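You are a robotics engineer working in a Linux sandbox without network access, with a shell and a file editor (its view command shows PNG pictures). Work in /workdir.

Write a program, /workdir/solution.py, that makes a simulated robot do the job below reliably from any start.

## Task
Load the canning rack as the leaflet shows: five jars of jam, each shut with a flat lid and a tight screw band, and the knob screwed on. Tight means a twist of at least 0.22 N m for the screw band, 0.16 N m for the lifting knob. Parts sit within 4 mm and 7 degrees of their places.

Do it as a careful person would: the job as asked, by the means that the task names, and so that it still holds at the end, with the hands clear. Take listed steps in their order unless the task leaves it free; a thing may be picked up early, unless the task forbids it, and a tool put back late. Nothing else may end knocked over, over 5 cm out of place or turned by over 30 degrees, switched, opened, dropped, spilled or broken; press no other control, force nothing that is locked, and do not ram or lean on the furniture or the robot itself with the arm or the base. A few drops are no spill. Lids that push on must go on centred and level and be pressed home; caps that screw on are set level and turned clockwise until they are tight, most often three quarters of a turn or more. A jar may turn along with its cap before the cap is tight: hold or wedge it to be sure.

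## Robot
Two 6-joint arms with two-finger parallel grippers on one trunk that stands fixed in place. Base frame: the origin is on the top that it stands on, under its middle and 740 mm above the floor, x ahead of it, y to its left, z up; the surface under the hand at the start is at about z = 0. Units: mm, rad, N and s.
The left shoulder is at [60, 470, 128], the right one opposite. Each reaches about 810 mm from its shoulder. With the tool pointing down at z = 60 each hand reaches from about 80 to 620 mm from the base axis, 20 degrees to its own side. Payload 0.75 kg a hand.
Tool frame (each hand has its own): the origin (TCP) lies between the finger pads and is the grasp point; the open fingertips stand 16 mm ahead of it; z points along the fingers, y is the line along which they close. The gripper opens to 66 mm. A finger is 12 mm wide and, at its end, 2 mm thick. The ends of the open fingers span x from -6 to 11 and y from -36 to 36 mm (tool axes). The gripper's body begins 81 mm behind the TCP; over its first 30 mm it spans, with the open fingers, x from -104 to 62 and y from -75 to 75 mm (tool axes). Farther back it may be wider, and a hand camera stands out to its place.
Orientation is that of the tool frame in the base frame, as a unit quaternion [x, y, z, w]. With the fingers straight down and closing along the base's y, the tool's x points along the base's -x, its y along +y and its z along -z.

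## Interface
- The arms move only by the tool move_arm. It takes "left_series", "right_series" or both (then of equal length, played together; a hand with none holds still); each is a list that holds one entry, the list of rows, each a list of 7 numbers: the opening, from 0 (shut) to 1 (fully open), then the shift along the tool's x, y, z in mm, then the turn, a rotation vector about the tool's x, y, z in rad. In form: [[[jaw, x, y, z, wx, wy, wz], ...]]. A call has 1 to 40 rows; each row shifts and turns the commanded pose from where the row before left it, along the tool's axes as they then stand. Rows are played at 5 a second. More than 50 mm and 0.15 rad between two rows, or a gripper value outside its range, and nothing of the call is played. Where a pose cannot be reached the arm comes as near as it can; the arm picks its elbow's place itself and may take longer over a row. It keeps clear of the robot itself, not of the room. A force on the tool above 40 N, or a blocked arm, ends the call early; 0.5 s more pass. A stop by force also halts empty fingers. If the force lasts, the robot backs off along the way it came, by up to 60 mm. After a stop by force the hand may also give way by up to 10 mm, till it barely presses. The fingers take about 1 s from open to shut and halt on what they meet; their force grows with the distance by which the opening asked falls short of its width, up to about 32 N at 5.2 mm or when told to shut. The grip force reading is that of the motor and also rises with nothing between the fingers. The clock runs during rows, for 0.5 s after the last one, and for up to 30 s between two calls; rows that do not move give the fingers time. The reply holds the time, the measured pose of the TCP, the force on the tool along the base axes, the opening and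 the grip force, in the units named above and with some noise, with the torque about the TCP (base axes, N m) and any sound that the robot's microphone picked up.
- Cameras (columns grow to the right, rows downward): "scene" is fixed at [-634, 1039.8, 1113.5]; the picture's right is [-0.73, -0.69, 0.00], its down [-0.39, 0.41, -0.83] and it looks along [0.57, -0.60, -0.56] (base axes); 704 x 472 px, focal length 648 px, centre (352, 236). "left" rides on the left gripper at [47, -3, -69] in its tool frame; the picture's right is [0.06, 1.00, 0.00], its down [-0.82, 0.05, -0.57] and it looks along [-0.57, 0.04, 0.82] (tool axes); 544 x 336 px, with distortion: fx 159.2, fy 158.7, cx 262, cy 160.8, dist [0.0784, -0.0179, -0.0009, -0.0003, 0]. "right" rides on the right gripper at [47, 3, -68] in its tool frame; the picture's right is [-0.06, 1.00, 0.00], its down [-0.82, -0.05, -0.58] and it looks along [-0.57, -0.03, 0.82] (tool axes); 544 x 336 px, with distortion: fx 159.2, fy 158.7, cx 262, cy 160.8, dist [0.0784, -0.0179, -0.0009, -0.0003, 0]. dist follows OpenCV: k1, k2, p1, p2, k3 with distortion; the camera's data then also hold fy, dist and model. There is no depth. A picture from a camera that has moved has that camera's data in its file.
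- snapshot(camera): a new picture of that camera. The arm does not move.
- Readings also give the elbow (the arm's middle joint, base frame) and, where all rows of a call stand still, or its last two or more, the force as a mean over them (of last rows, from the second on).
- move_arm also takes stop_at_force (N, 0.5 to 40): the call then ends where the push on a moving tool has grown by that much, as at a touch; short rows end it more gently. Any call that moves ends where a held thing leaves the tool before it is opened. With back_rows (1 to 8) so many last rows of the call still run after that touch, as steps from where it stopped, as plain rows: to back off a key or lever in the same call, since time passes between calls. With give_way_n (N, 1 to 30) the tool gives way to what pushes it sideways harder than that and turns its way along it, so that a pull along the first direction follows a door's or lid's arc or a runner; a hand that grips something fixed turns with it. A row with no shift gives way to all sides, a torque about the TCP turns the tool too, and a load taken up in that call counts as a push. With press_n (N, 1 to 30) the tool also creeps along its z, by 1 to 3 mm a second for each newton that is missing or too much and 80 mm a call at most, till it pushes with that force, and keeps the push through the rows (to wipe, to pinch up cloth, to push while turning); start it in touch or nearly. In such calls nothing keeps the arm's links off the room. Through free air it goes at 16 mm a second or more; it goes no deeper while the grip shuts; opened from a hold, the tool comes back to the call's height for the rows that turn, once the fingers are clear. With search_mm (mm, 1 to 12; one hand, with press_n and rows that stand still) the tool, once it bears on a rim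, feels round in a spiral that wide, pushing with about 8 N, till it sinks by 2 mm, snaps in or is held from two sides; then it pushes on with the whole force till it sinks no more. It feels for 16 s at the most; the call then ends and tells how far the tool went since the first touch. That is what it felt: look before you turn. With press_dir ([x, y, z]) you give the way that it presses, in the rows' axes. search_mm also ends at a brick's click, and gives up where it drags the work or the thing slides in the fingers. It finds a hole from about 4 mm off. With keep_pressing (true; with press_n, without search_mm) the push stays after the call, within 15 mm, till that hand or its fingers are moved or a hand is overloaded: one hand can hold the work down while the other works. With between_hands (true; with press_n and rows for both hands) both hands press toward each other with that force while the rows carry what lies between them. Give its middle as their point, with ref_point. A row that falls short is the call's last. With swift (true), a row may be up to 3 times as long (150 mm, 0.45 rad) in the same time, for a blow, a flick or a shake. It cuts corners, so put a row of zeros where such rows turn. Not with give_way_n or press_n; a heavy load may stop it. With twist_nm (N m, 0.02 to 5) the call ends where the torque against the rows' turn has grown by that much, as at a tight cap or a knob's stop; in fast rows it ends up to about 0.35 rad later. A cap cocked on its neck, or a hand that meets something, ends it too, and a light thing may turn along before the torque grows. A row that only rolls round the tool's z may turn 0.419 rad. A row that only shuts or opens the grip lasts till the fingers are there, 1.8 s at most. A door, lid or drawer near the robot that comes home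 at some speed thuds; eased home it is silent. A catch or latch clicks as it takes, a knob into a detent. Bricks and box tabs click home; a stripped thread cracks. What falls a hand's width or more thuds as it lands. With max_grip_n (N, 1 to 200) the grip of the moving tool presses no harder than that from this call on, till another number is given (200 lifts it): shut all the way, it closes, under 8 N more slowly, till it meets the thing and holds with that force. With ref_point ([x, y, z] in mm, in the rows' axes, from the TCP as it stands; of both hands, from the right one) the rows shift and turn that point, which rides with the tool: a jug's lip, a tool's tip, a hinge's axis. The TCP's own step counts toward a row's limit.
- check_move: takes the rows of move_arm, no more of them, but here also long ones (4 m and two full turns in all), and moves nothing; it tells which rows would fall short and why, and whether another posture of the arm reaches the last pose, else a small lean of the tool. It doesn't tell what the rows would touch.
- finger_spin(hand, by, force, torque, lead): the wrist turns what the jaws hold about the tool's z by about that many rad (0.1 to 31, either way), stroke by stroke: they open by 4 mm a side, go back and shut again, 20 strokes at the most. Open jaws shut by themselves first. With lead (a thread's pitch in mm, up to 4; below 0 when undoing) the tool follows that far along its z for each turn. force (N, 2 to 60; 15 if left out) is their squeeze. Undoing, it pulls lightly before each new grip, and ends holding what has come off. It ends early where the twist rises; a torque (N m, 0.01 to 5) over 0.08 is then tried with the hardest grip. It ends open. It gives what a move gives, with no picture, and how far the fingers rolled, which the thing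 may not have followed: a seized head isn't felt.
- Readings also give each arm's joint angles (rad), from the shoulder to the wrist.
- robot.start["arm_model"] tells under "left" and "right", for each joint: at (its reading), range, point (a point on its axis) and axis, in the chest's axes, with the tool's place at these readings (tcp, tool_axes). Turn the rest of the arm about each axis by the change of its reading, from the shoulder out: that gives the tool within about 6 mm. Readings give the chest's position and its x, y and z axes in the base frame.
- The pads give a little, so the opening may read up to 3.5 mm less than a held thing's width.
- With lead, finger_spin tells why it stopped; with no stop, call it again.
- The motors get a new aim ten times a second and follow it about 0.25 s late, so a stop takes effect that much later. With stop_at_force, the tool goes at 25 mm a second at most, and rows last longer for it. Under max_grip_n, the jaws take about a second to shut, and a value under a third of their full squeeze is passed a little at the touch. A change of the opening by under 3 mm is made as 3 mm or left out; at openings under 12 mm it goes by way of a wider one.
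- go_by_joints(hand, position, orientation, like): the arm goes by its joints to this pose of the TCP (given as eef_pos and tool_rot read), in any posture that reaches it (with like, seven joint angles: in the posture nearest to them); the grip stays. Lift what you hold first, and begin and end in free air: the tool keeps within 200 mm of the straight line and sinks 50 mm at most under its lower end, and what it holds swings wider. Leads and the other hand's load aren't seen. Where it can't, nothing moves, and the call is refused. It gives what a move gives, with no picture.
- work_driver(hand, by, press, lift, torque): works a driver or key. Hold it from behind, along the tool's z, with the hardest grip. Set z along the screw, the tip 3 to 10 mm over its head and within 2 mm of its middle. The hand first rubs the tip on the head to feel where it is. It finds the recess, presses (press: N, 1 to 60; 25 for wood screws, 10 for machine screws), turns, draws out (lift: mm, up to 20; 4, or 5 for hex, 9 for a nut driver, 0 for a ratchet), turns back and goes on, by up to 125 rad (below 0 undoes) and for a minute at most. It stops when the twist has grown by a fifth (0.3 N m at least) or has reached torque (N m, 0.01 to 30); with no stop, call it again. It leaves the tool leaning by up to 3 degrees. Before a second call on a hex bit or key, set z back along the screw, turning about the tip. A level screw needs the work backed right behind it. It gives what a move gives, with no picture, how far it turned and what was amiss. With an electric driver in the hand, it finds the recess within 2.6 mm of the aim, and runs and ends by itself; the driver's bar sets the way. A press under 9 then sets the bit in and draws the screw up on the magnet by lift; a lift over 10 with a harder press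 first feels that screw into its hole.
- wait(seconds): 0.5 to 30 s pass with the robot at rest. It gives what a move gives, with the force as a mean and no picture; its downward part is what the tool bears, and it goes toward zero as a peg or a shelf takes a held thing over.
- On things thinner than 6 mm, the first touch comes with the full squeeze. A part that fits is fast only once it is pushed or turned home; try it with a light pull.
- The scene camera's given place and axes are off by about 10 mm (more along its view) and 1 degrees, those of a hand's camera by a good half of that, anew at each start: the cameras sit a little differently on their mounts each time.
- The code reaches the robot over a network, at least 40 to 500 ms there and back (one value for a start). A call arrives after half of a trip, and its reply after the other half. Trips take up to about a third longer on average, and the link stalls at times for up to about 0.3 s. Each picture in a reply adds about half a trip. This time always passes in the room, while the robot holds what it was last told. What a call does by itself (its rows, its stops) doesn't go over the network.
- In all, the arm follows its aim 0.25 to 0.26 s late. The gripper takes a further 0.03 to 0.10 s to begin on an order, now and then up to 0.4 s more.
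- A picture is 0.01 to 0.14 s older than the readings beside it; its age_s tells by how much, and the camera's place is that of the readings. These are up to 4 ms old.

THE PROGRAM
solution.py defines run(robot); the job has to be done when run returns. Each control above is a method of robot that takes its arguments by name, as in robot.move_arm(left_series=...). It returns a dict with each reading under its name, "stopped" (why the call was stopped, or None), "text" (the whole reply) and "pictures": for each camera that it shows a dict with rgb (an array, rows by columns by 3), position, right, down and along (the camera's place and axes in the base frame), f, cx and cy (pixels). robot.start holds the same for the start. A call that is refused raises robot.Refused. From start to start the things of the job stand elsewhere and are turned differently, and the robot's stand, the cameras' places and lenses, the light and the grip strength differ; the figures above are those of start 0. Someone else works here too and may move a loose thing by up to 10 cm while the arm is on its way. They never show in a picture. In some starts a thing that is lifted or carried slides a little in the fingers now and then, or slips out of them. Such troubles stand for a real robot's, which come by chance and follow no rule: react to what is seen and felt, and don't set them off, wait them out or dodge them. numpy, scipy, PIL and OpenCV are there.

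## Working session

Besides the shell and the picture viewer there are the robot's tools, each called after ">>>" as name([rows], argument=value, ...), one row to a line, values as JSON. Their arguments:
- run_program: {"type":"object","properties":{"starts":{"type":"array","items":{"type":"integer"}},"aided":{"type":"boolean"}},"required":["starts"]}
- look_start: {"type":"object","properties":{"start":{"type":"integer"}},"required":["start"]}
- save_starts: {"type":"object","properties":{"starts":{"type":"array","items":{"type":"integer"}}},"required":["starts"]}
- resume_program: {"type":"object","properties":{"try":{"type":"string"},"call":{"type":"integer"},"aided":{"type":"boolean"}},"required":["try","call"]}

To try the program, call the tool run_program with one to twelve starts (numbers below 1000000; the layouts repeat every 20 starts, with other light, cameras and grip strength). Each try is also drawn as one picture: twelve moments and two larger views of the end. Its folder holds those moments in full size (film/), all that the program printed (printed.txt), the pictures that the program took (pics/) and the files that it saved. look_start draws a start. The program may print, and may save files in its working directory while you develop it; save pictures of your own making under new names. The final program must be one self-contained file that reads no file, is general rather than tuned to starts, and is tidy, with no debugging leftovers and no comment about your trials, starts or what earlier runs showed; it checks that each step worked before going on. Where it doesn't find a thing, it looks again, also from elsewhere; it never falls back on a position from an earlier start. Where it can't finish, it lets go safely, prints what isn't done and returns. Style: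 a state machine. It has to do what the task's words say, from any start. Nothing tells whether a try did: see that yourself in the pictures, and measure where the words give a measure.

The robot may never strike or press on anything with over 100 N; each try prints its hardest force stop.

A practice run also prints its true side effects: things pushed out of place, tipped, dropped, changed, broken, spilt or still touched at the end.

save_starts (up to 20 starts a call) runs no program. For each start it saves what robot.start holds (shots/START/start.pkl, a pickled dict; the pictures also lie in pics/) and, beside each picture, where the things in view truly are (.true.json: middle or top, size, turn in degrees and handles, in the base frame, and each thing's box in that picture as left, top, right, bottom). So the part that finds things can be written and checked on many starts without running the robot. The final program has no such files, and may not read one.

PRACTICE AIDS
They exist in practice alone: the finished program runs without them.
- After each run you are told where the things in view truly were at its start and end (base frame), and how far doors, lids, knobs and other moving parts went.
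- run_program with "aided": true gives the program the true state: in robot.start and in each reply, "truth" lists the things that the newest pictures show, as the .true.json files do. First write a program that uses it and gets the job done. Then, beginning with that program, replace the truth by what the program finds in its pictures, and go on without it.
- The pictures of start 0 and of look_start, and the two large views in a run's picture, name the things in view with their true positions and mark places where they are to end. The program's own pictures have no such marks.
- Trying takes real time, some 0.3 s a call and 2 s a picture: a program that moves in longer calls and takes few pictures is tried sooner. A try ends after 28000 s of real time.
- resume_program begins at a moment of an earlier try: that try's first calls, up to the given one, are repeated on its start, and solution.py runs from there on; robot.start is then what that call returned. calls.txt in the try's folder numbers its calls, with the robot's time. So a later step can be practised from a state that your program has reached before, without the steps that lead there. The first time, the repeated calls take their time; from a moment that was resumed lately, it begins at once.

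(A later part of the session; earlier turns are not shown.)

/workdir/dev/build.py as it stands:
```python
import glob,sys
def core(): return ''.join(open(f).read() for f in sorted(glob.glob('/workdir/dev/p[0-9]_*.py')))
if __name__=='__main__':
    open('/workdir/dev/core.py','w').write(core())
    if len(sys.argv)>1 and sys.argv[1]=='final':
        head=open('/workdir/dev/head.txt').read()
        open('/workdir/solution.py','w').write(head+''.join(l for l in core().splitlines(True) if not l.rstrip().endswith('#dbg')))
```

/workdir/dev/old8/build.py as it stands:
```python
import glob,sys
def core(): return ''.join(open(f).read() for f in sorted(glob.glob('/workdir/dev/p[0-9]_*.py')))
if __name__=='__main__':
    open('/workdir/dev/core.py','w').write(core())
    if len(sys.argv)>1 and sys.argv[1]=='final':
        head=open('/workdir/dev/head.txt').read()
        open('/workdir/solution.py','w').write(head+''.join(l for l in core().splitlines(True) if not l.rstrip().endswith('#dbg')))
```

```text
                                                                                                                                                                                                                                                                                                                                                                                                                                                                                                                                                                                                                                                                                                                                                                                                                                                                                                                                                                                                                                                                                                                                                                                                                                                                                                                                                                                                                                      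                                                                                                                                                                                                                                                                                                                                                                                                                                                                                                                                                                                                                                                                                                                                                                                                                                                                                                                                                                                                                                                                                                                                                            .

start 340: the program ran to its end; ended at 1563 s after 819 calls; force stops 0; side effects: none; picture: runs/072_start340/film.png
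truly, at the start (base frame, mm): canning rack middle [404.0, -63.0, 50.0], turned -89.0 degrees; canning jar middle [288.0, -244.0, 41.0], turned 36.0 degrees; flat lid middle [291.0, 107.0, 19.0], turned 90.0 degrees; canning jar middle [383.0, -258.0, 41.0], turned 93.0 degrees; flat lid middle [375.0, 107.0, 19.0], turned 90.0 degrees; canning jar middle [492.0, -278.0, 41.0], turned -81.0 degrees; flat lid middle [459.0, 107.0, 19.0], turned 90.0 degrees; canning jar middle [302.0, -349.0, 41.0], turned 93.0 degrees; flat lid middle [291.0, 189.0, 19.0], turned 90.0 degrees; canning jar middle [388.0, -344.0, 41.0], turned 93.0 degrees; flat lid middle [375.0, 189.0, 19.0], turned 90.0 degrees; screw band middle [326.0, 266.0, 16.0], turned 90.0 degrees; screw band middle [510.0, 205.0, 13.0], turned 21.0 degrees; screw band middle [451.0, 306.0, 16.0], turned -166.0 degrees; screw band middle [461.0, 401.0, 13.0], turned -116.0 degrees; screw band middle [304.0, 370.0, 16.0], turned -16.0 degrees
truly, at the end (base frame, mm): canning rack middle [213.0, -38.0, 50.0], turned -115.0 degrees; canning jar middle [260.0, 12.0, 39.0], turned -75.0 degrees; flat lid middle [276.0, -67.0, 72.0], turned -52.0 degrees; canning jar middle [277.0, -66.0, 39.0], turned 14.0 degrees; flat lid middle [145.0, -50.0, 72.0], turned -76.0 degrees; canning jar middle [205.0, -105.0, 39.0], turned -157.0 degrees; flat lid middle [260.0, 12.0, 72.0], turned -115.0 degrees; canning jar middle [179.0, 22.0, 39.0], turned 74.0 degrees; flat lid middle [179.0, 22.0, 72.0], turned -52.0 degrees; canning jar middle [145.0, -50.0, 39.0], turned 9.0 degrees; flat lid middle [205.0, -105.0, 72.0], turned -53.0 degrees; screw band middle [205.0, -105.0, 69.0], turned -148.0 degrees; screw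 band middle [145.0, -50.0, 69.0], turned 121.0 degrees; screw band middle [277.0, -66.0, 69.0], turned -88.0 degrees; screw band middle [179.0, 22.0, 69.0], turned -29.0 degrees; screw band middle [260.0, 12.0, 69.0], turned 62.0 degrees
                                                                                                                                                                                                                                                                                                                                                                                                                                                                                                                                                                                                                                                                                                                                                                                                                                                                                                                                                                                                                                                                                                                                                                                                                                                                                                                                                                                                                                                                                                                                                                                                                                                                                                                                                                                                                                                                                                                                                                                                                                                                                                                                                                                                                                                 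                                                                                                                                                                                                                                                                                                                                                 .

start 341: the program ran to its end; ended at 1417 s after 754 calls; force stops 0; side effects: none; picture: runs/072_start341/film.png
truly, at the start (base frame, mm): canning rack middle [343.0, -54.0, 50.0], turned -94.0 degrees; canning jar middle [219.0, -230.0, 41.0], turned 155.0 degrees; flat lid middle [228.0, 123.0, 19.0], turned 87.0 degrees; canning jar middle [322.0, -238.0, 41.0], turned 88.0 degrees; flat lid middle [312.0, 118.0, 19.0], turned 87.0 degrees; canning jar middle [440.0, -255.0, 41.0], turned 109.0 degrees; flat lid middle [395.0, 113.0, 19.0], turned 87.0 degrees; canning jar middle [233.0, -320.0, 41.0], turned 88.0 degrees; flat lid middle [233.0, 204.0, 19.0], turned 87.0 degrees; canning jar middle [322.0, -345.0, 41.0], turned -18.0 degrees; flat lid middle [317.0, 199.0, 19.0], turned 87.0 degrees; screw band middle [238.0, 286.0, 16.0], turned 87.0 degrees; screw band middle [314.0, 291.0, 16.0], turned 86.0 degrees; screw band middle [414.0, 212.0, 16.0], turned -145.0 degrees; screw band middle [231.0, 390.0, 16.0], turned 62.0 degrees; screw band middle [418.0, 355.0, 16.0], turned 3.0 degrees
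truly, at the end (base frame, mm): canning rack middle [204.0, -55.0, 50.0], turned -119.0 degrees; canning jar middle [256.0, -9.0, 39.0], turned 33.0 degrees; flat lid middle [192.0, -121.0, 72.0], turned -37.0 degrees; canning jar middle [175.0, 7.0, 39.0], turned 44.0 degrees; flat lid middle [265.0, -88.0, 72.0], turned -60.0 degrees; canning jar middle [135.0, -62.0, 39.0], turned -23.0 degrees; flat lid middle [175.0, 7.0, 72.0], turned -77.0 degrees; canning jar middle [266.0, -88.0, 39.0], turned 36.0 degrees; flat lid middle [256.0, -9.0, 72.0], turned -57.0 degrees; canning jar middle [192.0, -122.0, 39.0], turned -98.0 degrees; flat lid middle [135.0, -62.0, 72.0], turned -86.0 degrees; screw band middle [192.0, -122.0, 69.0], turned -137.0 degrees; screw band middle [266.0, -88.0, 69.0], turned -174.0 degrees; screw band middle [256.0, -9.0, 69.0], turned -44.0 degrees; screw band middle [175.0, 7.0, 69.0], turned 152.0 degrees; screw band middle [135.0, -62.0, 69.0], turned 81.0 degrees
                                                                                                                                                                                                                                                                                                                                                                                                                                                                                                                                                                                                                                                                                                                                                                                                                                                                                                                                                                                                                                                                                                                                                                                                                                                                                                                                                                                                                                       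                                                                                                                                                                                                                                                                                                                                                                                                                                                                                                                                                                                                                                                                                                                                                                                                                                                                                                                                                                                                                                                                                                                                                           .

start 342: the program ran to its end; ended at 1549 s after 815 calls; force stops 0; side effects: none; picture: runs/072_start342/film.png
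truly, at the start (base frame, mm): canning rack middle [361.0, -67.0, 50.0], turned -87.0 degrees; canning jar middle [254.0, -260.0, 41.0], turned 153.0 degrees; flat lid middle [301.0, 101.0, 19.0], turned 93.0 degrees; canning jar middle [367.0, -250.0, 41.0], turned 95.0 degrees; flat lid middle [385.0, 105.0, 19.0], turned 93.0 degrees; canning jar middle [484.0, -291.0, 41.0], turned 39.0 degrees; flat lid middle [469.0, 109.0, 19.0], turned 93.0 degrees; canning jar middle [290.0, -344.0, 41.0], turned 95.0 degrees; flat lid middle [297.0, 183.0, 19.0], turned 93.0 degrees; canning jar middle [400.0, -388.0, 39.0], turned 57.0 degrees; flat lid middle [381.0, 187.0, 19.0], turned 93.0 degrees; screw band middle [293.0, 265.0, 16.0], turned 93.0 degrees; screw band middle [377.0, 269.0, 16.0], turned 93.0 degrees; screw band middle [493.0, 255.0, 16.0], turned -99.0 degrees; screw band middle [290.0, 347.0, 16.0], turned 93.0 degrees; screw band middle [374.0, 351.0, 16.0], turned 93.0 degrees
truly, at the end (base frame, mm): canning rack middle [196.0, -42.0, 50.0], turned -115.0 degrees; canning jar middle [244.0, 7.0, 39.0], turned 43.0 degrees; flat lid middle [261.0, -71.0, 72.0], turned -49.0 degrees; canning jar middle [163.0, 17.0, 39.0], turned 42.0 degrees; flat lid middle [130.0, -54.0, 72.0], turned -76.0 degrees; canning jar middle [129.0, -54.0, 39.0], turned -50.0 degrees; flat lid middle [163.0, 17.0, 72.0], turned -71.0 degrees; canning jar middle [260.0, -71.0, 39.0], turned 46.0 degrees; flat lid middle [189.0, -111.0, 72.0], turned -91.0 degrees; canning jar middle [189.0, -111.0, 39.0], turned -13.0 degrees; flat lid middle [244.0, 7.0, 72.0], turned -65.0 degrees; screw band middle [189.0, -111.0, 69.0], turned -150.0 degrees; screw band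 middle [244.0, 7.0, 69.0], turned -160.0 degrees; screw band middle [260.0, -71.0, 69.0], turned -54.0 degrees; screw band middle [163.0, 17.0, 69.0], turned -167.0 degrees; screw band middle [129.0, -54.0, 69.0], turned -171.0 degrees
                                                                                                                                                                                                                                                                                                                                                                                                                                                                                                                                                                                                                                                                                                                                                                                                                                                                                                                                                                                                                                                                                                                                                                                                                                                                                                                                                                                                                                                                                                                                                                                                                                                                                                                                                                                                                                                                                                                                                                                                                                                                                                                                                                                                                                                   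                                                                                                                                                                                                                                                                                                                                               .

start 343: the program ran to its end; ended at 1269 s after 772 calls; force stops 0; side effects: none; picture: runs/072_start343/film.png
truly, at the start (base frame, mm): canning rack middle [371.0, -35.0, 50.0], turned -93.0 degrees; canning jar middle [286.0, -203.0, 41.0], turned 88.0 degrees; flat lid middle [297.0, 153.0, 19.0], turned 87.0 degrees; canning jar middle [372.0, -206.0, 41.0], turned 88.0 degrees; flat lid middle [381.0, 149.0, 19.0], turned 87.0 degrees; canning jar middle [458.0, -209.0, 41.0], turned 88.0 degrees; flat lid middle [465.0, 145.0, 19.0], turned 87.0 degrees; canning jar middle [260.0, -317.0, 41.0], turned 20.0 degrees; flat lid middle [301.0, 235.0, 19.0], turned 87.0 degrees; canning jar middle [381.0, -333.0, 41.0], turned 56.0 degrees; flat lid middle [385.0, 231.0, 19.0], turned 87.0 degrees; screw band middle [306.0, 317.0, 16.0], turned 87.0 degrees; screw band middle [389.0, 313.0, 16.0], turned 87.0 degrees; screw band middle [510.0, 274.0, 16.0], turned -118.0 degrees; screw band middle [310.0, 399.0, 16.0], turned 87.0 degrees; screw band middle [396.0, 438.0, 14.0], turned 66.0 degrees
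truly, at the end (base frame, mm): canning rack middle [214.0, -36.0, 50.0], turned -115.0 degrees; canning jar middle [262.0, 14.0, 39.0], turned -14.0 degrees; flat lid middle [205.0, -104.0, 72.0], turned -47.0 degrees; canning jar middle [179.0, 25.0, 39.0], turned -90.0 degrees; flat lid middle [262.0, 14.0, 72.0], turned -65.0 degrees; canning jar middle [145.0, -48.0, 39.0], turned -46.0 degrees; flat lid middle [180.0, 24.0, 72.0], turned -83.0 degrees; canning jar middle [276.0, -65.0, 39.0], turned -42.0 degrees; flat lid middle [276.0, -65.0, 72.0], turned -68.0 degrees; canning jar middle [205.0, -104.0, 39.0], turned -21.0 degrees; flat lid middle [145.0, -47.0, 72.0], turned -81.0 degrees; screw band middle [205.0, -104.0, 69.0], turned -149.0 degrees; screw band middle [276.0, -65.0, 69.0], turned 168.0 degrees; screw band middle [262.0, 14.0, 69.0], turned -14.0 degrees; screw band middle [179.0, 25.0, 69.0], turned 172.0 degrees; screw band middle [145.0, -48.0, 69.0], turned 125.0 degrees
                                                                                                                                                                                                                                                                                                                                                                                                                                                                                                                                                                                                                                                                                                                                                                                                                                                                                                                                                                                                                                                                                                                                                                                                                                                                                                                                                                                                                                 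                                                                                                                                                                                                                                                                                                                                                                                                                                                                                                                                                                                                                                                                                                                                                                                                                                                                                                                                                                                                                                                                                                                                                                 .
```

```bash
cd /workdir; cp dev/final_072.py solution.py; for d in runs/072_*; do echo "== $d $(grep -E '^\[[0-9]+\] end' $d/printed.txt)"; grep -E '^[a-z_]+: |^Done|^Not done|Traceback|centre_lid|turn_over|stand_up|hardest' $d/printed.txt | cut -c1-170; done; python3 - <<'E'
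import cv2,glob,numpy as np
ims=[]
for s in range(332,344):
    fs=sorted(glob.glob(f'runs/072_start{s}/pics/*.png'))
    im=cv2.imread(fs[-1]); im=(255*(im/255)**.75).astype(np.uint8)[:260,92:432]
    im=cv2.resize(im,None,fx=1.2,fy=1.2,interpolation=cv2.INTER_CUBIC)
    cv2.putText(im,f"{s} {fs[-1].split('/')[-1][:-4]}",(3,14),0,.5,(0,255,255),1); ims.append(im)
cv2.imwrite('v/a.png',np.vstack([np.hstack(ims[i:i+4]) for i in range(0,12,4)]))
E
```

```text
== runs/072_start332 [786] end [5, 5, 5, 5, 5] 5
pick: the band isn't where it was seen
Done: five jars are shut tight in the rack, and the knob is screwed on.
== runs/072_start333 [798] end [5, 5, 5, 5, 5] 5
place: the right arm stopped on its way: stopped in row 12 (right hand): the held thing left the tool; the commanded pose is now the measured one
Done: five jars are shut tight in the rack, and the knob is screwed on.
== runs/072_start334 [822] end [5, 5, 5, 5, 5] 5
pick: the right arm stopped on its way: stopped in row 5 (right hand): the held thing left the tool; the commanded pose is now the measured one
Done: five jars are shut tight in the rack, and the knob is screwed on.
== runs/072_start335 [798] end [5, 5, 5, 5, 5] 5
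[226] centre_lid lid 4 t=349
Done: five jars are shut tight in the rack, and the knob is screwed on.
== runs/072_start336 [761] end [5, 5, 5, 5, 5] 5
Done: five jars are shut tight in the rack, and the knob is screwed on.
== runs/072_start337 [791] end [5, 5, 5, 5, 5] 5
Done: five jars are shut tight in the rack, and the knob is screwed on.
== runs/072_start338 [767] end [5, 5, 5, 5, 5] 5
Done: five jars are shut tight in the rack, and the knob is screwed on.
== runs/072_start339 [828] end [5, 5, 5, 5, 5] 5
tighten: it found no way there; nothing moved
Done: five jars are shut tight in the rack, and the knob is screwed on.
== runs/072_start340 [819] end [5, 5, 5, 5, 5] 5
[692] stand_up knob  t=1265
[715] stand_up knob  t=1321
Done: five jars are shut tight in the rack, and the knob is screwed on.
== runs/072_start341 [754] end [5, 5, 5, 5, 5] 5
pick: the band isn't where it was seen
Done: five jars are shut tight in the rack, and the knob is screwed on.
== runs/072_start342 [815] end [5, 5, 5, 5, 5] 5
pick: the right arm stopped on its way: stopped in row 5 (right hand): the held thing left the tool; the commanded pose is now the measured one
pick: the band isn't where it was seen
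Done: five jars are shut tight in the rack, and the knob is screwed on.
== runs/072_start343 [772] end [5, 5, 5, 5, 5] 5
Done: five jars are shut tight in the rack, and the knob is screwed on.
```

View /workdir/v/a.png

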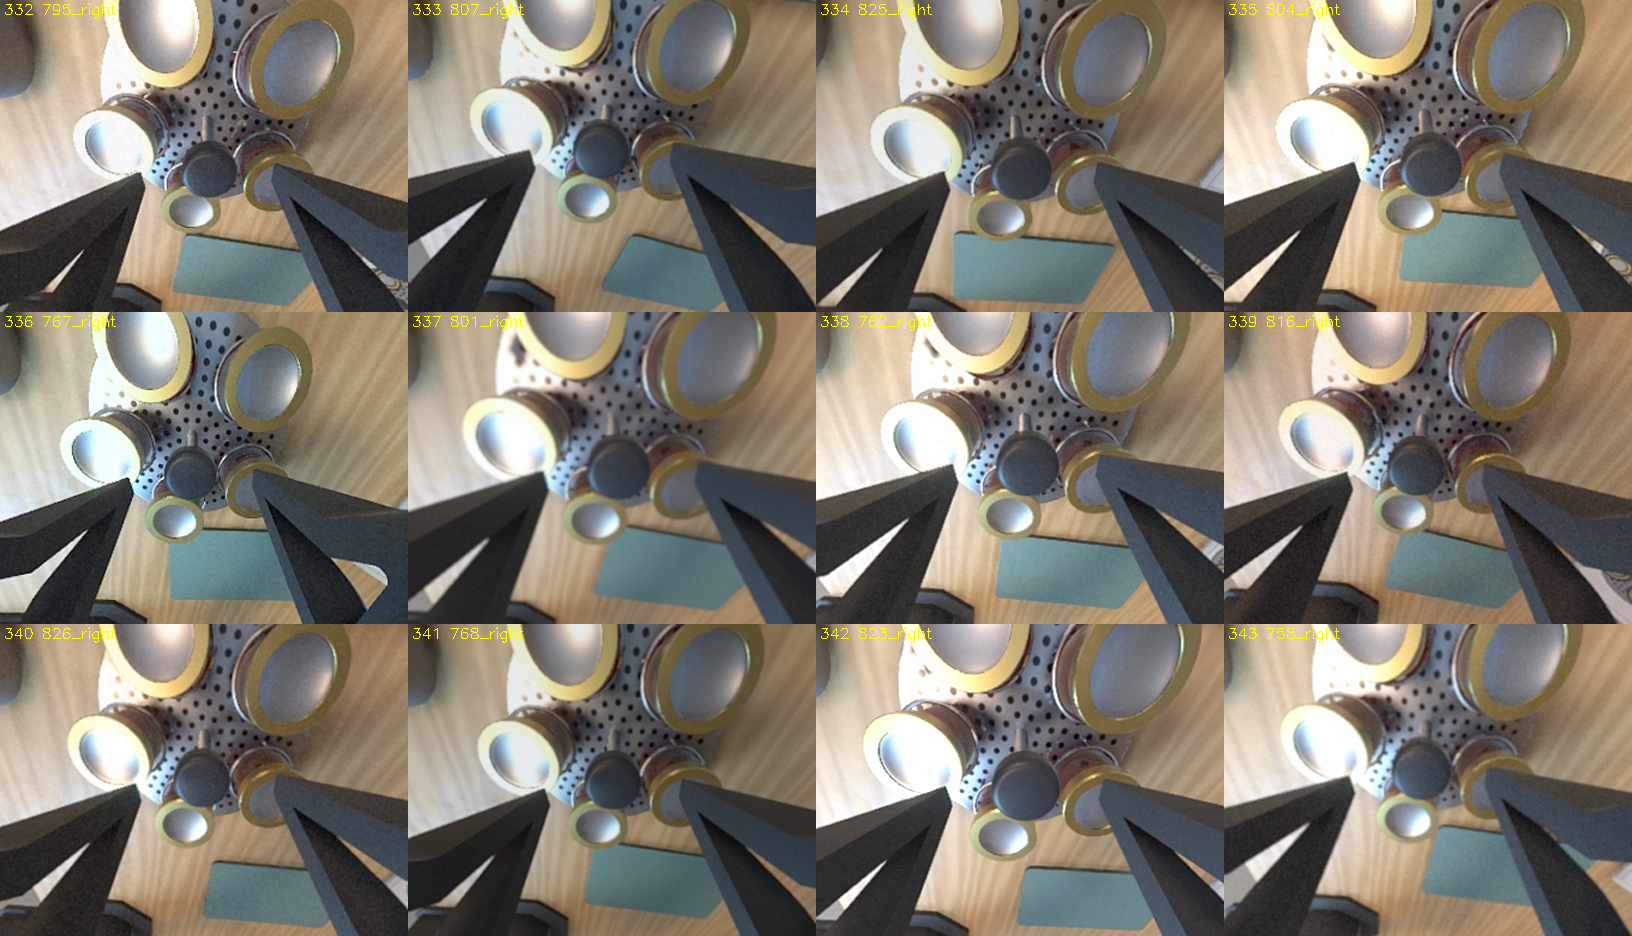

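```bash
cd /workdir; python3 dev/build.py final; cmp solution.py dev/final_072.py && echo same; grep -cE '#dbg|sys\.path|open\(' solution.py; rm -rf __pycache__
```

```text
same
0
```

>>> run_program(starts=[344,345])

```text
start 344: the program ran to its end; ended at 1403 s after 748 calls; force stops 0; side effects: none; picture: runs/073_start344/film.png
truly, at the start (base frame, mm): canning rack middle [338.0, -25.0, 50.0], turned -84.0 degrees; canning jar middle [186.0, -191.0, 39.0], turned 78.0 degrees; flat lid middle [240.0, 156.0, 19.0], turned 92.0 degrees; canning jar middle [323.0, -209.0, 41.0], turned 86.0 degrees; flat lid middle [324.0, 159.0, 19.0], turned 92.0 degrees; canning jar middle [409.0, -215.0, 41.0], turned 86.0 degrees; flat lid middle [408.0, 162.0, 19.0], turned 92.0 degrees; canning jar middle [258.0, -348.0, 38.0], turned 12.0 degrees; flat lid middle [237.0, 237.0, 19.0], turned 92.0 degrees; canning jar middle [355.0, -313.0, 41.0], turned 136.0 degrees; flat lid middle [321.0, 241.0, 19.0], turned 92.0 degrees; screw band middle [234.0, 319.0, 16.0], turned 92.0 degrees; screw band middle [318.0, 323.0, 16.0], turned 92.0 degrees; screw band middle [406.0, 282.0, 16.0], turned 123.0 degrees; screw band middle [225.0, 447.0, 14.0], turned -83.0 degrees; screw band middle [319.0, 451.0, 14.0], turned -28.0 degrees
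truly, at the end (base frame, mm): canning rack middle [196.0, -37.0, 50.0], turned -118.0 degrees; canning jar middle [166.0, 26.0, 39.0], turned 12.0 degrees; flat lid middle [128.0, -46.0, 72.0], turned -64.0 degrees; canning jar middle [246.0, 13.0, 39.0], turned -9.0 degrees; flat lid middle [185.0, -104.0, 72.0], turned -59.0 degrees; canning jar middle [258.0, -68.0, 39.0], turned 1.0 degrees; flat lid middle [166.0, 26.0, 72.0], turned -78.0 degrees; canning jar middle [184.0, -104.0, 39.0], turned -72.0 degrees; flat lid middle [245.0, 12.0, 72.0], turned -51.0 degrees; canning jar middle [128.0, -46.0, 39.0], turned 7.0 degrees; flat lid middle [258.0, -68.0, 72.0], turned -69.0 degrees; screw band middle [184.0, -104.0, 69.0], turned -127.0 degrees; screw band middle [258.0, -68.0, 69.0], turned -176.0 degrees; screw band middle [128.0, -46.0, 69.0], turned -127.0 degrees; screw band middle [246.0, 13.0, 69.0], turned -17.0 degrees; screw band middle [166.0, 26.0, 69.0], turned 30.0 degrees
Done: five jars are shut tight in the rack, and the knob is screwed on.

start 345: the program ran to its end; ended at 1445 s after 775 calls; force stops 0; side effects: none; picture: runs/073_start345/film.png
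truly, at the start (base frame, mm): canning rack middle [366.0, -64.0, 50.0], turned -92.0 degrees; canning jar middle [255.0, -227.0, 41.0], turned 40.0 degrees; flat lid middle [291.0, 107.0, 19.0], turned 90.0 degrees; canning jar middle [365.0, -247.0, 41.0], turned 93.0 degrees; flat lid middle [375.0, 107.0, 19.0], turned 90.0 degrees; canning jar middle [477.0, -254.0, 41.0], turned 134.0 degrees; flat lid middle [459.0, 107.0, 19.0], turned 90.0 degrees; canning jar middle [229.0, -376.0, 37.0], turned -144.0 degrees; flat lid middle [291.0, 189.0, 19.0], turned 90.0 degrees; canning jar middle [357.0, -361.0, 41.0], turned -107.0 degrees; flat lid middle [375.0, 189.0, 19.0], turned 90.0 degrees; screw band middle [275.0, 284.0, 16.0], turned -150.0 degrees; screw band middle [375.0, 271.0, 16.0], turned 90.0 degrees; screw band middle [473.0, 205.0, 16.0], turned 57.0 degrees; screw band middle [513.0, 314.0, 13.0], turned 52.0 degrees; screw band middle [380.0, 384.0, 16.0], turned -97.0 degrees
truly, at the end (base frame, mm): canning rack middle [208.0, -40.0, 50.0], turned -115.0 degrees; canning jar middle [256.0, 12.0, 39.0], turned -52.0 degrees; flat lid middle [201.0, -108.0, 72.0], turned -36.0 degrees; canning jar middle [175.0, 20.0, 39.0], turned 50.0 degrees; flat lid middle [270.0, -69.0, 72.0], turned -62.0 degrees; canning jar middle [139.0, -54.0, 39.0], turned 4.0 degrees; flat lid middle [256.0, 12.0, 72.0], turned 36.0 degrees; canning jar middle [270.0, -69.0, 39.0], turned 36.0 degrees; flat lid middle [175.0, 20.0, 72.0], turned -54.0 degrees; canning jar middle [201.0, -109.0, 39.0], turned 180.0 degrees; flat lid middle [139.0, -53.0, 72.0], turned -70.0 degrees; screw band middle [201.0, -109.0, 69.0], turned -28.0 degrees; screw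 band middle [270.0, -69.0, 69.0], turned -174.0 degrees; screw band middle [139.0, -54.0, 69.0], turned 142.0 degrees; screw band middle [175.0, 20.0, 69.0], turned 118.0 degrees; screw band middle [256.0, 12.0, 69.0], turned 18.0 degrees
place: the left arm stopped on its way: stopped in row 16 (left hand): the held thing left the tool; the commanded pose is now the measured one
Done: five jars are shut tight in the rack, and the knob is screwed on.
```

```bash
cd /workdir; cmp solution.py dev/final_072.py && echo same
```

```text
same
```

>>> run_program(starts=[346,347,348,349,350,351,352,353,354,355])

```text
start 346: the program ran to its end; ended at 1611 s after 877 calls; force stops 0; side effects: none; picture: runs/074_start346/film.png
truly, at the start (base frame, mm): canning rack middle [375.0, -65.0, 50.0], turned -90.0 degrees; canning jar middle [292.0, -241.0, 41.0], turned 78.0 degrees; flat lid middle [286.0, 103.0, 19.0], turned 91.0 degrees; canning jar middle [376.0, -259.0, 41.0], turned 78.0 degrees; flat lid middle [370.0, 104.0, 19.0], turned 91.0 degrees; canning jar middle [461.0, -276.0, 41.0], turned 78.0 degrees; flat lid middle [454.0, 105.0, 19.0], turned 91.0 degrees; canning jar middle [275.0, -325.0, 41.0], turned 78.0 degrees; flat lid middle [285.0, 185.0, 19.0], turned 91.0 degrees; canning jar middle [359.0, -343.0, 41.0], turned 78.0 degrees; flat lid middle [369.0, 186.0, 19.0], turned 91.0 degrees; screw band middle [285.0, 267.0, 16.0], turned 91.0 degrees; screw band middle [459.0, 180.0, 16.0], turned 157.0 degrees; screw band middle [443.0, 263.0, 16.0], turned 11.0 degrees; screw band middle [312.0, 339.0, 16.0], turned 4.0 degrees; screw band middle [396.0, 364.0, 16.0], turned -24.0 degrees
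truly, at the end (base frame, mm): canning rack middle [209.0, -52.0, 50.0], turned -120.0 degrees; canning jar middle [260.0, -6.0, 39.0], turned -22.0 degrees; flat lid middle [140.0, -59.0, 72.0], turned -56.0 degrees; canning jar middle [181.0, 10.0, 39.0], turned -91.0 degrees; flat lid middle [269.0, -88.0, 72.0], turned -84.0 degrees; canning jar middle [196.0, -120.0, 39.0], turned -3.0 degrees; flat lid middle [181.0, 10.0, 72.0], turned -63.0 degrees; canning jar middle [270.0, -87.0, 39.0], turned 15.0 degrees; flat lid middle [261.0, -7.0, 72.0], turned -56.0 degrees; canning jar middle [140.0, -59.0, 39.0], turned -47.0 degrees; flat lid middle [196.0, -121.0, 72.0], turned -57.0 degrees; screw band middle [196.0, -120.0, 69.0], turned -159.0 degrees; screw band middle [140.0, -59.0, 69.0], turned -105.0 degrees; screw band middle [270.0, -87.0, 69.0], turned 86.0 degrees; screw band middle [260.0, -6.0, 69.0], turned 86.0 degrees; screw band middle [181.0, 10.0, 69.0], turned 100.0 degrees
fit_arms: the sightings of the rack don't agree
Done: five jars are shut tight in the rack, and the knob is screwed on.

start 347: the program ran to its end; ended at 1290 s after 778 calls; force stops 0; side effects: none; picture: runs/074_start347/film.png
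truly, at the start (base frame, mm): canning rack middle [325.0, -65.0, 50.0], turned -90.0 degrees; canning jar middle [233.0, -224.0, 41.0], turned 124.0 degrees; flat lid middle [238.0, 107.0, 19.0], turned 88.0 degrees; canning jar middle [335.0, -242.0, 41.0], turned 92.0 degrees; flat lid middle [322.0, 104.0, 19.0], turned 88.0 degrees; canning jar middle [446.0, -219.0, 41.0], turned 176.0 degrees; flat lid middle [406.0, 100.0, 19.0], turned 88.0 degrees; canning jar middle [199.0, -365.0, 38.0], turned -142.0 degrees; flat lid middle [242.0, 189.0, 19.0], turned 88.0 degrees; canning jar middle [384.0, -366.0, 41.0], turned 69.0 degrees; flat lid middle [326.0, 186.0, 19.0], turned 88.0 degrees; screw band middle [245.0, 271.0, 16.0], turned 88.0 degrees; screw band middle [329.0, 268.0, 16.0], turned 88.0 degrees; screw band middle [413.0, 279.0, 16.0], turned -151.0 degrees; screw band middle [218.0, 394.0, 12.0], turned -47.0 degrees; screw band middle [337.0, 390.0, 15.0], turned 128.0 degrees
truly, at the end (base frame, mm): canning rack middle [209.0, -55.0, 50.0], turned -119.0 degrees; canning jar middle [261.0, -9.0, 39.0], turned 3.0 degrees; flat lid middle [270.0, -89.0, 72.0], turned -52.0 degrees; canning jar middle [180.0, 8.0, 39.0], turned 51.0 degrees; flat lid middle [140.0, -62.0, 72.0], turned -65.0 degrees; canning jar middle [270.0, -88.0, 39.0], turned 92.0 degrees; flat lid middle [261.0, -10.0, 72.0], turned -52.0 degrees; canning jar middle [141.0, -62.0, 39.0], turned -104.0 degrees; flat lid middle [180.0, 8.0, 72.0], turned -55.0 degrees; canning jar middle [197.0, -123.0, 39.0], turned -5.0 degrees; flat lid middle [197.0, -123.0, 72.0], turned -54.0 degrees; screw band middle [180.0, 8.0, 69.0], turned -171.0 degrees; screw band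 middle [197.0, -123.0, 69.0], turned -158.0 degrees; screw band middle [270.0, -88.0, 69.0], turned -75.0 degrees; screw band middle [261.0, -9.0, 69.0], turned 35.0 degrees; screw band middle [141.0, -62.0, 69.0], turned -166.0 degrees
pick: the band isn't where it was seen
Done: five jars are shut tight in the rack, and the knob is screwed on.

start 348: the program ran to its end; ended at 1586 s after 860 calls; force stops 0; side effects: none; picture: runs/074_start348/film.png
truly, at the start (base frame, mm): canning rack middle [356.0, -71.0, 50.0], turned -86.0 degrees; canning jar middle [261.0, -253.0, 41.0], turned 7.0 degrees; flat lid middle [291.0, 107.0, 19.0], turned 90.0 degrees; canning jar middle [383.0, -268.0, 41.0], turned 85.0 degrees; flat lid middle [375.0, 107.0, 19.0], turned 90.0 degrees; canning jar middle [473.0, -258.0, 41.0], turned -25.0 degrees; flat lid middle [459.0, 107.0, 19.0], turned 90.0 degrees; canning jar middle [246.0, -397.0, 39.0], turned 164.0 degrees; flat lid middle [291.0, 189.0, 19.0], turned 90.0 degrees; canning jar middle [375.0, -353.0, 41.0], turned 85.0 degrees; flat lid middle [375.0, 189.0, 19.0], turned 90.0 degrees; screw band middle [291.0, 271.0, 16.0], turned 90.0 degrees; screw band middle [394.0, 285.0, 16.0], turned 60.0 degrees; screw band middle [508.0, 291.0, 14.0], turned -131.0 degrees; screw band middle [303.0, 397.0, 14.0], turned -7.0 degrees; screw band middle [400.0, 399.0, 14.0], turned -83.0 degrees
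truly, at the end (base frame, mm): canning rack middle [204.0, -36.0, 50.0], turned -115.0 degrees; canning jar middle [252.0, 15.0, 39.0], turned -104.0 degrees; canning jar middle [171.0, 23.0, 39.0], turned 38.0 degrees; flat lid middle [268.0, -64.0, 72.0], turned -66.0 degrees; canning jar middle [268.0, -65.0, 39.0], turned -100.0 degrees; flat lid middle [136.0, -49.0, 72.0], turned -68.0 degrees; canning jar middle [196.0, -103.0, 39.0], turned 94.0 degrees; flat lid middle [252.0, 15.0, 72.0], turned -58.0 degrees; canning jar middle [137.0, -48.0, 39.0], turned 1.0 degrees; flat lid middle [196.0, -103.0, 72.0], turned -52.0 degrees; screw band middle [196.0, -103.0, 69.0], turned -147.0 degrees; screw band middle [268.0, -65.0, 69.0], turned -66.0 degrees; screw band middle [252.0, 15.0, 69.0], turned 77.0 degrees; screw band middle [137.0, -48.0, 69.0], turned 5.0 degrees; lifting knob middle [204.0, -36.0, 105.0], turned 114.0 degrees; jar board middle [379.0, -310.0, 4.0], turned -95.0 degrees
inspect: the band doesn't show in its place
Done: five jars are shut tight in the rack, and the knob is screwed on.

start 349: the program ran to its end; ended at 1285 s after 770 calls; force stops 0; side effects: none; picture: runs/074_start349/film.png
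truly, at the start (base frame, mm): canning rack middle [369.0, -68.0, 50.0], turned -95.0 degrees; canning jar middle [295.0, -250.0, 41.0], turned 90.0 degrees; flat lid middle [286.0, 101.0, 19.0], turned 89.0 degrees; canning jar middle [381.0, -250.0, 41.0], turned 90.0 degrees; flat lid middle [370.0, 99.0, 19.0], turned 89.0 degrees; canning jar middle [471.0, -278.0, 41.0], turned 61.0 degrees; flat lid middle [454.0, 98.0, 19.0], turned 89.0 degrees; canning jar middle [295.0, -336.0, 41.0], turned 90.0 degrees; flat lid middle [288.0, 183.0, 19.0], turned 89.0 degrees; canning jar middle [378.0, -369.0, 41.0], turned 32.0 degrees; flat lid middle [372.0, 181.0, 19.0], turned 89.0 degrees; screw band middle [289.0, 292.0, 16.0], turned 167.0 degrees; screw band middle [374.0, 263.0, 16.0], turned 89.0 degrees; screw band middle [482.0, 281.0, 16.0], turned -173.0 degrees; screw band middle [237.0, 399.0, 12.0], turned -10.0 degrees; screw band middle [482.0, 369.0, 14.0], turned -48.0 degrees
truly, at the end (base frame, mm): canning rack middle [207.0, -41.0, 50.0], turned -120.0 degrees; canning jar middle [258.0, 4.0, 39.0], turned -23.0 degrees; flat lid middle [259.0, 4.0, 72.0], turned -23.0 degrees; canning jar middle [179.0, 21.0, 39.0], turned 43.0 degrees; flat lid middle [268.0, -74.0, 72.0], turned -65.0 degrees; canning jar middle [138.0, -47.0, 39.0], turned -67.0 degrees; flat lid middle [139.0, -46.0, 72.0], turned -64.0 degrees; canning jar middle [268.0, -75.0, 39.0], turned 34.0 degrees; flat lid middle [179.0, 21.0, 72.0], turned -74.0 degrees; canning jar middle [193.0, -108.0, 39.0], turned -41.0 degrees; flat lid middle [193.0, -108.0, 72.0], turned -57.0 degrees; screw band middle [193.0, -108.0, 69.0], turned -79.0 degrees; screw band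 middle [268.0, -75.0, 69.0], turned 139.0 degrees; screw band middle [138.0, -47.0, 69.0], turned -89.0 degrees; screw band middle [179.0, 21.0, 69.0], turned 77.0 degrees; screw band middle [258.0, 4.0, 69.0], turned 40.0 degrees
Done: five jars are shut tight in the rack, and the knob is screwed on.

start 350: the program ran to its end; ended at 1316 s after 750 calls; force stops 0; side effects: none; picture: runs/074_start350/film.png
truly, at the start (base frame, mm): canning rack middle [394.0, -55.0, 50.0], turned -90.0 degrees; canning jar middle [274.0, -243.0, 41.0], turned 90.0 degrees; flat lid middle [286.0, 110.0, 19.0], turned 88.0 degrees; canning jar middle [360.0, -243.0, 41.0], turned 90.0 degrees; flat lid middle [370.0, 106.0, 19.0], turned 88.0 degrees; canning jar middle [446.0, -242.0, 41.0], turned 90.0 degrees; flat lid middle [454.0, 103.0, 19.0], turned 88.0 degrees; canning jar middle [242.0, -345.0, 41.0], turned 140.0 degrees; flat lid middle [289.0, 192.0, 19.0], turned 88.0 degrees; canning jar middle [397.0, -329.0, 41.0], turned -122.0 degrees; flat lid middle [373.0, 188.0, 19.0], turned 88.0 degrees; screw band middle [292.0, 273.0, 16.0], turned 88.0 degrees; screw band middle [413.0, 267.0, 16.0], turned 29.0 degrees; screw band middle [509.0, 212.0, 13.0], turned -56.0 degrees; screw band middle [280.0, 365.0, 16.0], turned -82.0 degrees; screw band middle [442.0, 392.0, 15.0], turned 14.0 degrees
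truly, at the end (base frame, mm): canning rack middle [211.0, -48.0, 50.0], turned -116.0 degrees; canning jar middle [259.0, 0.0, 39.0], turned -10.0 degrees; flat lid middle [259.0, 0.0, 72.0], turned -22.0 degrees; flat lid middle [273.0, -78.0, 72.0], turned -67.0 degrees; canning jar middle [144.0, -60.0, 39.0], turned -39.0 degrees; flat lid middle [177.0, 11.0, 72.0], turned -81.0 degrees; canning jar middle [273.0, -78.0, 39.0], turned 80.0 degrees; flat lid middle [202.0, -116.0, 72.0], turned -50.0 degrees; canning jar middle [202.0, -116.0, 39.0], turned 159.0 degrees; flat lid middle [144.0, -60.0, 72.0], turned -83.0 degrees; screw band middle [202.0, -116.0, 69.0], turned -152.0 degrees; screw band middle [273.0, -78.0, 69.0], turned 77.0 degrees; screw band middle [144.0, -60.0, 69.0], turned 41.0 degrees; screw band middle [259.0, 0.0, 69.0], turned 0.0 degrees; screw band middle [177.0, 12.0, 69.0], turned 97.0 degrees; lifting knob middle [211.0, -48.0, 105.0], turned 19.0 degrees
tighten: it found no way there; nothing moved
Done: five jars are shut tight in the rack, and the knob is screwed on.

start 351: the program ran to its end; ended at 1476 s after 888 calls; force stops 0; side effects: none; picture: runs/074_start351/film.png
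truly, at the start (base frame, mm): canning rack middle [256.0, -8.0, 50.0], turned -176.0 degrees; canning jar middle [224.0, -229.0, 41.0], turned 98.0 degrees; flat lid middle [241.0, 157.0, 19.0], turned 90.0 degrees; canning jar middle [309.0, -216.0, 41.0], turned 98.0 degrees; flat lid middle [325.0, 157.0, 19.0], turned 90.0 degrees; canning jar middle [415.0, -242.0, 41.0], turned 44.0 degrees; flat lid middle [409.0, 157.0, 19.0], turned 90.0 degrees; canning jar middle [203.0, -331.0, 41.0], turned 158.0 degrees; flat lid middle [241.0, 239.0, 19.0], turned 90.0 degrees; canning jar middle [333.0, -353.0, 39.0], turned -73.0 degrees; flat lid middle [325.0, 239.0, 19.0], turned 90.0 degrees; screw band middle [241.0, 321.0, 16.0], turned 90.0 degrees; screw band middle [325.0, 321.0, 16.0], turned 90.0 degrees; screw band middle [429.0, 357.0, 16.0], turned -105.0 degrees; screw band middle [241.0, 403.0, 16.0], turned 90.0 degrees; screw band middle [325.0, 403.0, 16.0], turned 90.0 degrees
truly, at the end (base frame, mm): canning rack middle [213.0, -33.0, 50.0], turned 168.0 degrees; canning jar middle [265.0, 11.0, 39.0], turned -5.0 degrees; flat lid middle [145.0, -39.0, 72.0], turned -68.0 degrees; canning jar middle [186.0, 29.0, 39.0], turned 40.0 degrees; flat lid middle [199.0, -100.0, 72.0], turned -41.0 degrees; canning jar middle [274.0, -69.0, 39.0], turned -27.0 degrees; flat lid middle [186.0, 28.0, 72.0], turned -79.0 degrees; canning jar middle [145.0, -40.0, 39.0], turned 169.0 degrees; flat lid middle [265.0, 11.0, 72.0], turned -53.0 degrees; canning jar middle [199.0, -100.0, 39.0], turned -154.0 degrees; flat lid middle [274.0, -69.0, 72.0], turned -80.0 degrees; screw band middle [145.0, -40.0, 69.0], turned -178.0 degrees; screw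 band middle [199.0, -100.0, 69.0], turned 175.0 degrees; screw band middle [265.0, 11.0, 69.0], turned 3.0 degrees; screw band middle [274.0, -69.0, 69.0], turned 59.0 degrees; screw band middle [186.0, 29.0, 69.0], turned 170.0 degrees
place: the band doesn't go over the lid
Done: five jars are shut tight in the rack, and the knob is screwed on.

start 352: the program ran to its end; ended at 1341 s after 791 calls; force stops 0; side effects: none; picture: runs/074_start352/film.png
truly, at the start (base frame, mm): canning rack middle [330.0, -71.0, 50.0], turned -101.0 degrees; canning jar middle [230.0, -257.0, 41.0], turned 86.0 degrees; flat lid middle [248.0, 113.0, 19.0], turned 88.0 degrees; canning jar middle [316.0, -264.0, 41.0], turned 86.0 degrees; flat lid middle [332.0, 111.0, 19.0], turned 88.0 degrees; canning jar middle [402.0, -270.0, 41.0], turned 86.0 degrees; flat lid middle [416.0, 108.0, 19.0], turned 88.0 degrees; canning jar middle [187.0, -367.0, 41.0], turned -28.0 degrees; flat lid middle [251.0, 195.0, 19.0], turned 88.0 degrees; canning jar middle [300.0, -388.0, 41.0], turned -146.0 degrees; flat lid middle [335.0, 193.0, 19.0], turned 88.0 degrees; screw band middle [253.0, 277.0, 16.0], turned 88.0 degrees; screw band middle [337.0, 275.0, 16.0], turned 88.0 degrees; screw band middle [433.0, 226.0, 16.0], turned 74.0 degrees; screw band middle [256.0, 359.0, 16.0], turned 88.0 degrees; screw band middle [455.0, 355.0, 16.0], turned -144.0 degrees
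truly, at the end (base frame, mm): canning rack middle [205.0, -38.0, 50.0], turned -115.0 degrees; canning jar middle [254.0, 12.0, 39.0], turned -4.0 degrees; flat lid middle [197.0, -107.0, 72.0], turned -73.0 degrees; canning jar middle [172.0, 22.0, 39.0], turned 51.0 degrees; flat lid middle [268.0, -67.0, 72.0], turned -65.0 degrees; canning jar middle [268.0, -67.0, 39.0], turned 11.0 degrees; flat lid middle [254.0, 12.0, 72.0], turned -42.0 degrees; canning jar middle [198.0, -107.0, 39.0], turned 70.0 degrees; flat lid middle [172.0, 22.0, 72.0], turned -50.0 degrees; canning jar middle [137.0, -50.0, 39.0], turned 112.0 degrees; flat lid middle [137.0, -49.0, 72.0], turned -107.0 degrees; screw band middle [198.0, -107.0, 69.0], turned -147.0 degrees; screw band middle [268.0, -67.0, 69.0], turned -171.0 degrees; screw band middle [137.0, -50.0, 69.0], turned 175.0 degrees; screw band middle [254.0, 12.0, 69.0], turned -173.0 degrees; screw band middle [172.0, 22.0, 69.0], turned -30.0 degrees
place: the left arm stopped on its way: stopped in row 13 (left hand): the held thing left the tool; the commanded pose is now the measured one
Done: five jars are shut tight in the rack, and the knob is screwed on.

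start 353: the program ran to its end; ended at 1392 s after 748 calls; force stops 0; side effects: none; picture: runs/074_start353/film.png
truly, at the start (base frame, mm): canning rack middle [383.0, -65.0, 50.0], turned -93.0 degrees; canning jar middle [292.0, -276.0, 41.0], turned -146.0 degrees; flat lid middle [295.0, 103.0, 19.0], turned 95.0 degrees; canning jar middle [393.0, -266.0, 41.0], turned 81.0 degrees; flat lid middle [378.0, 110.0, 19.0], turned 95.0 degrees; canning jar middle [478.0, -279.0, 41.0], turned 81.0 degrees; flat lid middle [462.0, 116.0, 19.0], turned 95.0 degrees; canning jar middle [243.0, -384.0, 38.0], turned 46.0 degrees; flat lid middle [288.0, 184.0, 19.0], turned 95.0 degrees; canning jar middle [380.0, -351.0, 41.0], turned 81.0 degrees; flat lid middle [372.0, 191.0, 19.0], turned 95.0 degrees; screw band middle [474.0, 197.0, 16.0], turned -50.0 degrees; screw band middle [310.0, 272.0, 16.0], turned 168.0 degrees; screw band middle [473.0, 297.0, 16.0], turned -120.0 degrees; screw band middle [282.0, 377.0, 16.0], turned -171.0 degrees; screw band middle [435.0, 404.0, 14.0], turned 140.0 degrees
truly, at the end (base frame, mm): canning rack middle [204.0, -40.0, 50.0], turned -115.0 degrees; canning jar middle [251.0, 11.0, 39.0], turned 108.0 degrees; flat lid middle [171.0, 19.0, 72.0], turned -33.0 degrees; canning jar middle [171.0, 19.0, 39.0], turned -96.0 degrees; flat lid middle [268.0, -68.0, 72.0], turned -58.0 degrees; canning jar middle [197.0, -108.0, 39.0], turned 4.0 degrees; flat lid middle [136.0, -52.0, 72.0], turned -55.0 degrees; canning jar middle [268.0, -68.0, 39.0], turned 1.0 degrees; flat lid middle [250.0, 11.0, 72.0], turned -113.0 degrees; canning jar middle [137.0, -52.0, 39.0], turned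 -5.0 degrees; flat lid middle [197.0, -108.0, 72.0], turned -53.0 degrees; screw band middle [251.0, 11.0, 69.0], turned 62.0 degrees; screw band middle [268.0, -68.0, 69.0], turned -132.0 degrees; screw band middle [137.0, -52.0, 69.0], turned -22.0 degrees; screw band middle [197.0, -108.0, 69.0], turned -68.0 degrees; screw band middle [171.0, 19.0, 69.0], turned -153.0 degrees
Done: five jars are shut tight in the rack, and the knob is screwed on.

start 354: the program ran to its end; ended at 1282 s after 763 calls; force stops 0; side effects: none; picture: runs/074_start354/film.png
truly, at the start (base frame, mm): canning rack middle [261.0, -72.0, 50.0], turned -97.0 degrees; canning jar middle [116.0, -250.0, 37.0], turned 138.0 degrees; flat lid middle [200.0, 102.0, 19.0], turned 89.0 degrees; canning jar middle [262.0, -251.0, 41.0], turned 90.0 degrees; flat lid middle [284.0, 99.0, 19.0], turned 89.0 degrees; canning jar middle [348.0, -251.0, 41.0], turned 90.0 degrees; flat lid middle [368.0, 97.0, 19.0], turned 89.0 degrees; canning jar middle [177.0, -338.0, 41.0], turned 90.0 degrees; flat lid middle [202.0, 183.0, 19.0], turned 89.0 degrees; canning jar middle [263.0, -337.0, 41.0], turned 90.0 degrees; flat lid middle [286.0, 181.0, 19.0], turned 89.0 degrees; screw band middle [205.0, 255.0, 16.0], turned -85.0 degrees; screw band middle [288.0, 263.0, 16.0], turned 89.0 degrees; screw band middle [395.0, 278.0, 16.0], turned 82.0 degrees; screw band middle [206.0, 347.0, 16.0], turned 89.0 degrees; screw band middle [362.0, 386.0, 14.0], turned -45.0 degrees
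truly, at the end (base frame, mm): canning rack middle [199.0, -56.0, 50.0], turned -114.0 degrees; canning jar middle [132.0, -72.0, 39.0], turned -14.0 degrees; flat lid middle [193.0, -124.0, 72.0], turned -29.0 degrees; canning jar middle [245.0, -4.0, 39.0], turned -20.0 degrees; flat lid middle [264.0, -83.0, 72.0], turned -60.0 degrees; canning jar middle [164.0, 5.0, 39.0], turned 127.0 degrees; flat lid middle [165.0, 5.0, 72.0], turned -58.0 degrees; canning jar middle [264.0, -83.0, 39.0], turned 47.0 degrees; flat lid middle [245.0, -3.0, 72.0], turned -46.0 degrees; canning jar middle [193.0, -124.0, 39.0], turned -8.0 degrees; flat lid middle [131.0, -72.0, 72.0], turned -75.0 degrees; screw band middle [193.0, -124.0, 69.0], turned 64.0 degrees; screw band middle [264.0, -83.0, 69.0], turned 148.0 degrees; screw band middle [132.0, -72.0, 69.0], turned -178.0 degrees; screw band middle [164.0, 5.0, 69.0], turned -165.0 degrees; screw band middle [245.0, -4.0, 69.0], turned 60.0 degrees
Done: five jars are shut tight in the rack, and the knob is screwed on.

start 355: the program ran to its end; ended at 1472 s after 819 calls; force stops 0; side effects: none; picture: runs/074_start355/film.png
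truly, at the start (base frame, mm): canning rack middle [325.0, -15.0, 50.0], turned -90.0 degrees; canning jar middle [249.0, -170.0, 41.0], turned -53.0 degrees; flat lid middle [243.0, 151.0, 19.0], turned 87.0 degrees; canning jar middle [363.0, -215.0, 41.0], turned 17.0 degrees; flat lid middle [326.0, 147.0, 19.0], turned 87.0 degrees; canning jar middle [344.0, -336.0, 39.0], turned -101.0 degrees; flat lid middle [410.0, 143.0, 19.0], turned 87.0 degrees; canning jar middle [235.0, -346.0, 37.0], turned 22.0 degrees; flat lid middle [246.0, 233.0, 19.0], turned 87.0 degrees; canning jar middle [446.0, -345.0, 37.0], turned 109.0 degrees; flat lid middle [330.0, 229.0, 19.0], turned 87.0 degrees; screw band middle [250.0, 315.0, 16.0], turned 87.0 degrees; screw band middle [334.0, 311.0, 16.0], turned 87.0 degrees; screw band middle [419.0, 340.0, 16.0], turned 133.0 degrees; screw band middle [254.0, 397.0, 16.0], turned 87.0 degrees; screw band middle [338.0, 393.0, 16.0], turned 87.0 degrees
truly, at the end (base frame, mm): canning rack middle [202.0, -54.0, 50.0], turned -121.0 degrees; canning jar middle [255.0, -9.0, 39.0], turned 179.0 degrees; flat lid middle [175.0, 8.0, 72.0], turned -54.0 degrees; canning jar middle [175.0, 8.0, 39.0], turned -36.0 degrees; flat lid middle [263.0, -89.0, 72.0], turned -81.0 degrees; canning jar middle [133.0, -59.0, 39.0], turned 135.0 degrees; flat lid middle [133.0, -59.0, 72.0], turned -82.0 degrees; canning jar middle [263.0, -89.0, 39.0], turned -41.0 degrees; flat lid middle [254.0, -10.0, 72.0], turned -64.0 degrees; canning jar middle [188.0, -121.0, 39.0], turned 96.0 degrees; flat lid middle [188.0, -121.0, 72.0], turned -104.0 degrees; screw band middle [188.0, -121.0, 69.0], turned -177.0 degrees; screw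 band middle [263.0, -89.0, 69.0], turned 159.0 degrees; screw band middle [133.0, -59.0, 69.0], turned -143.0 degrees; screw band middle [255.0, -9.0, 69.0], turned 166.0 degrees; screw band middle [175.0, 8.0, 69.0], turned -168.0 degrees
pick: the jar isn't where it was seen
Done: five jars are shut tight in the rack, and the knob is screwed on.
```

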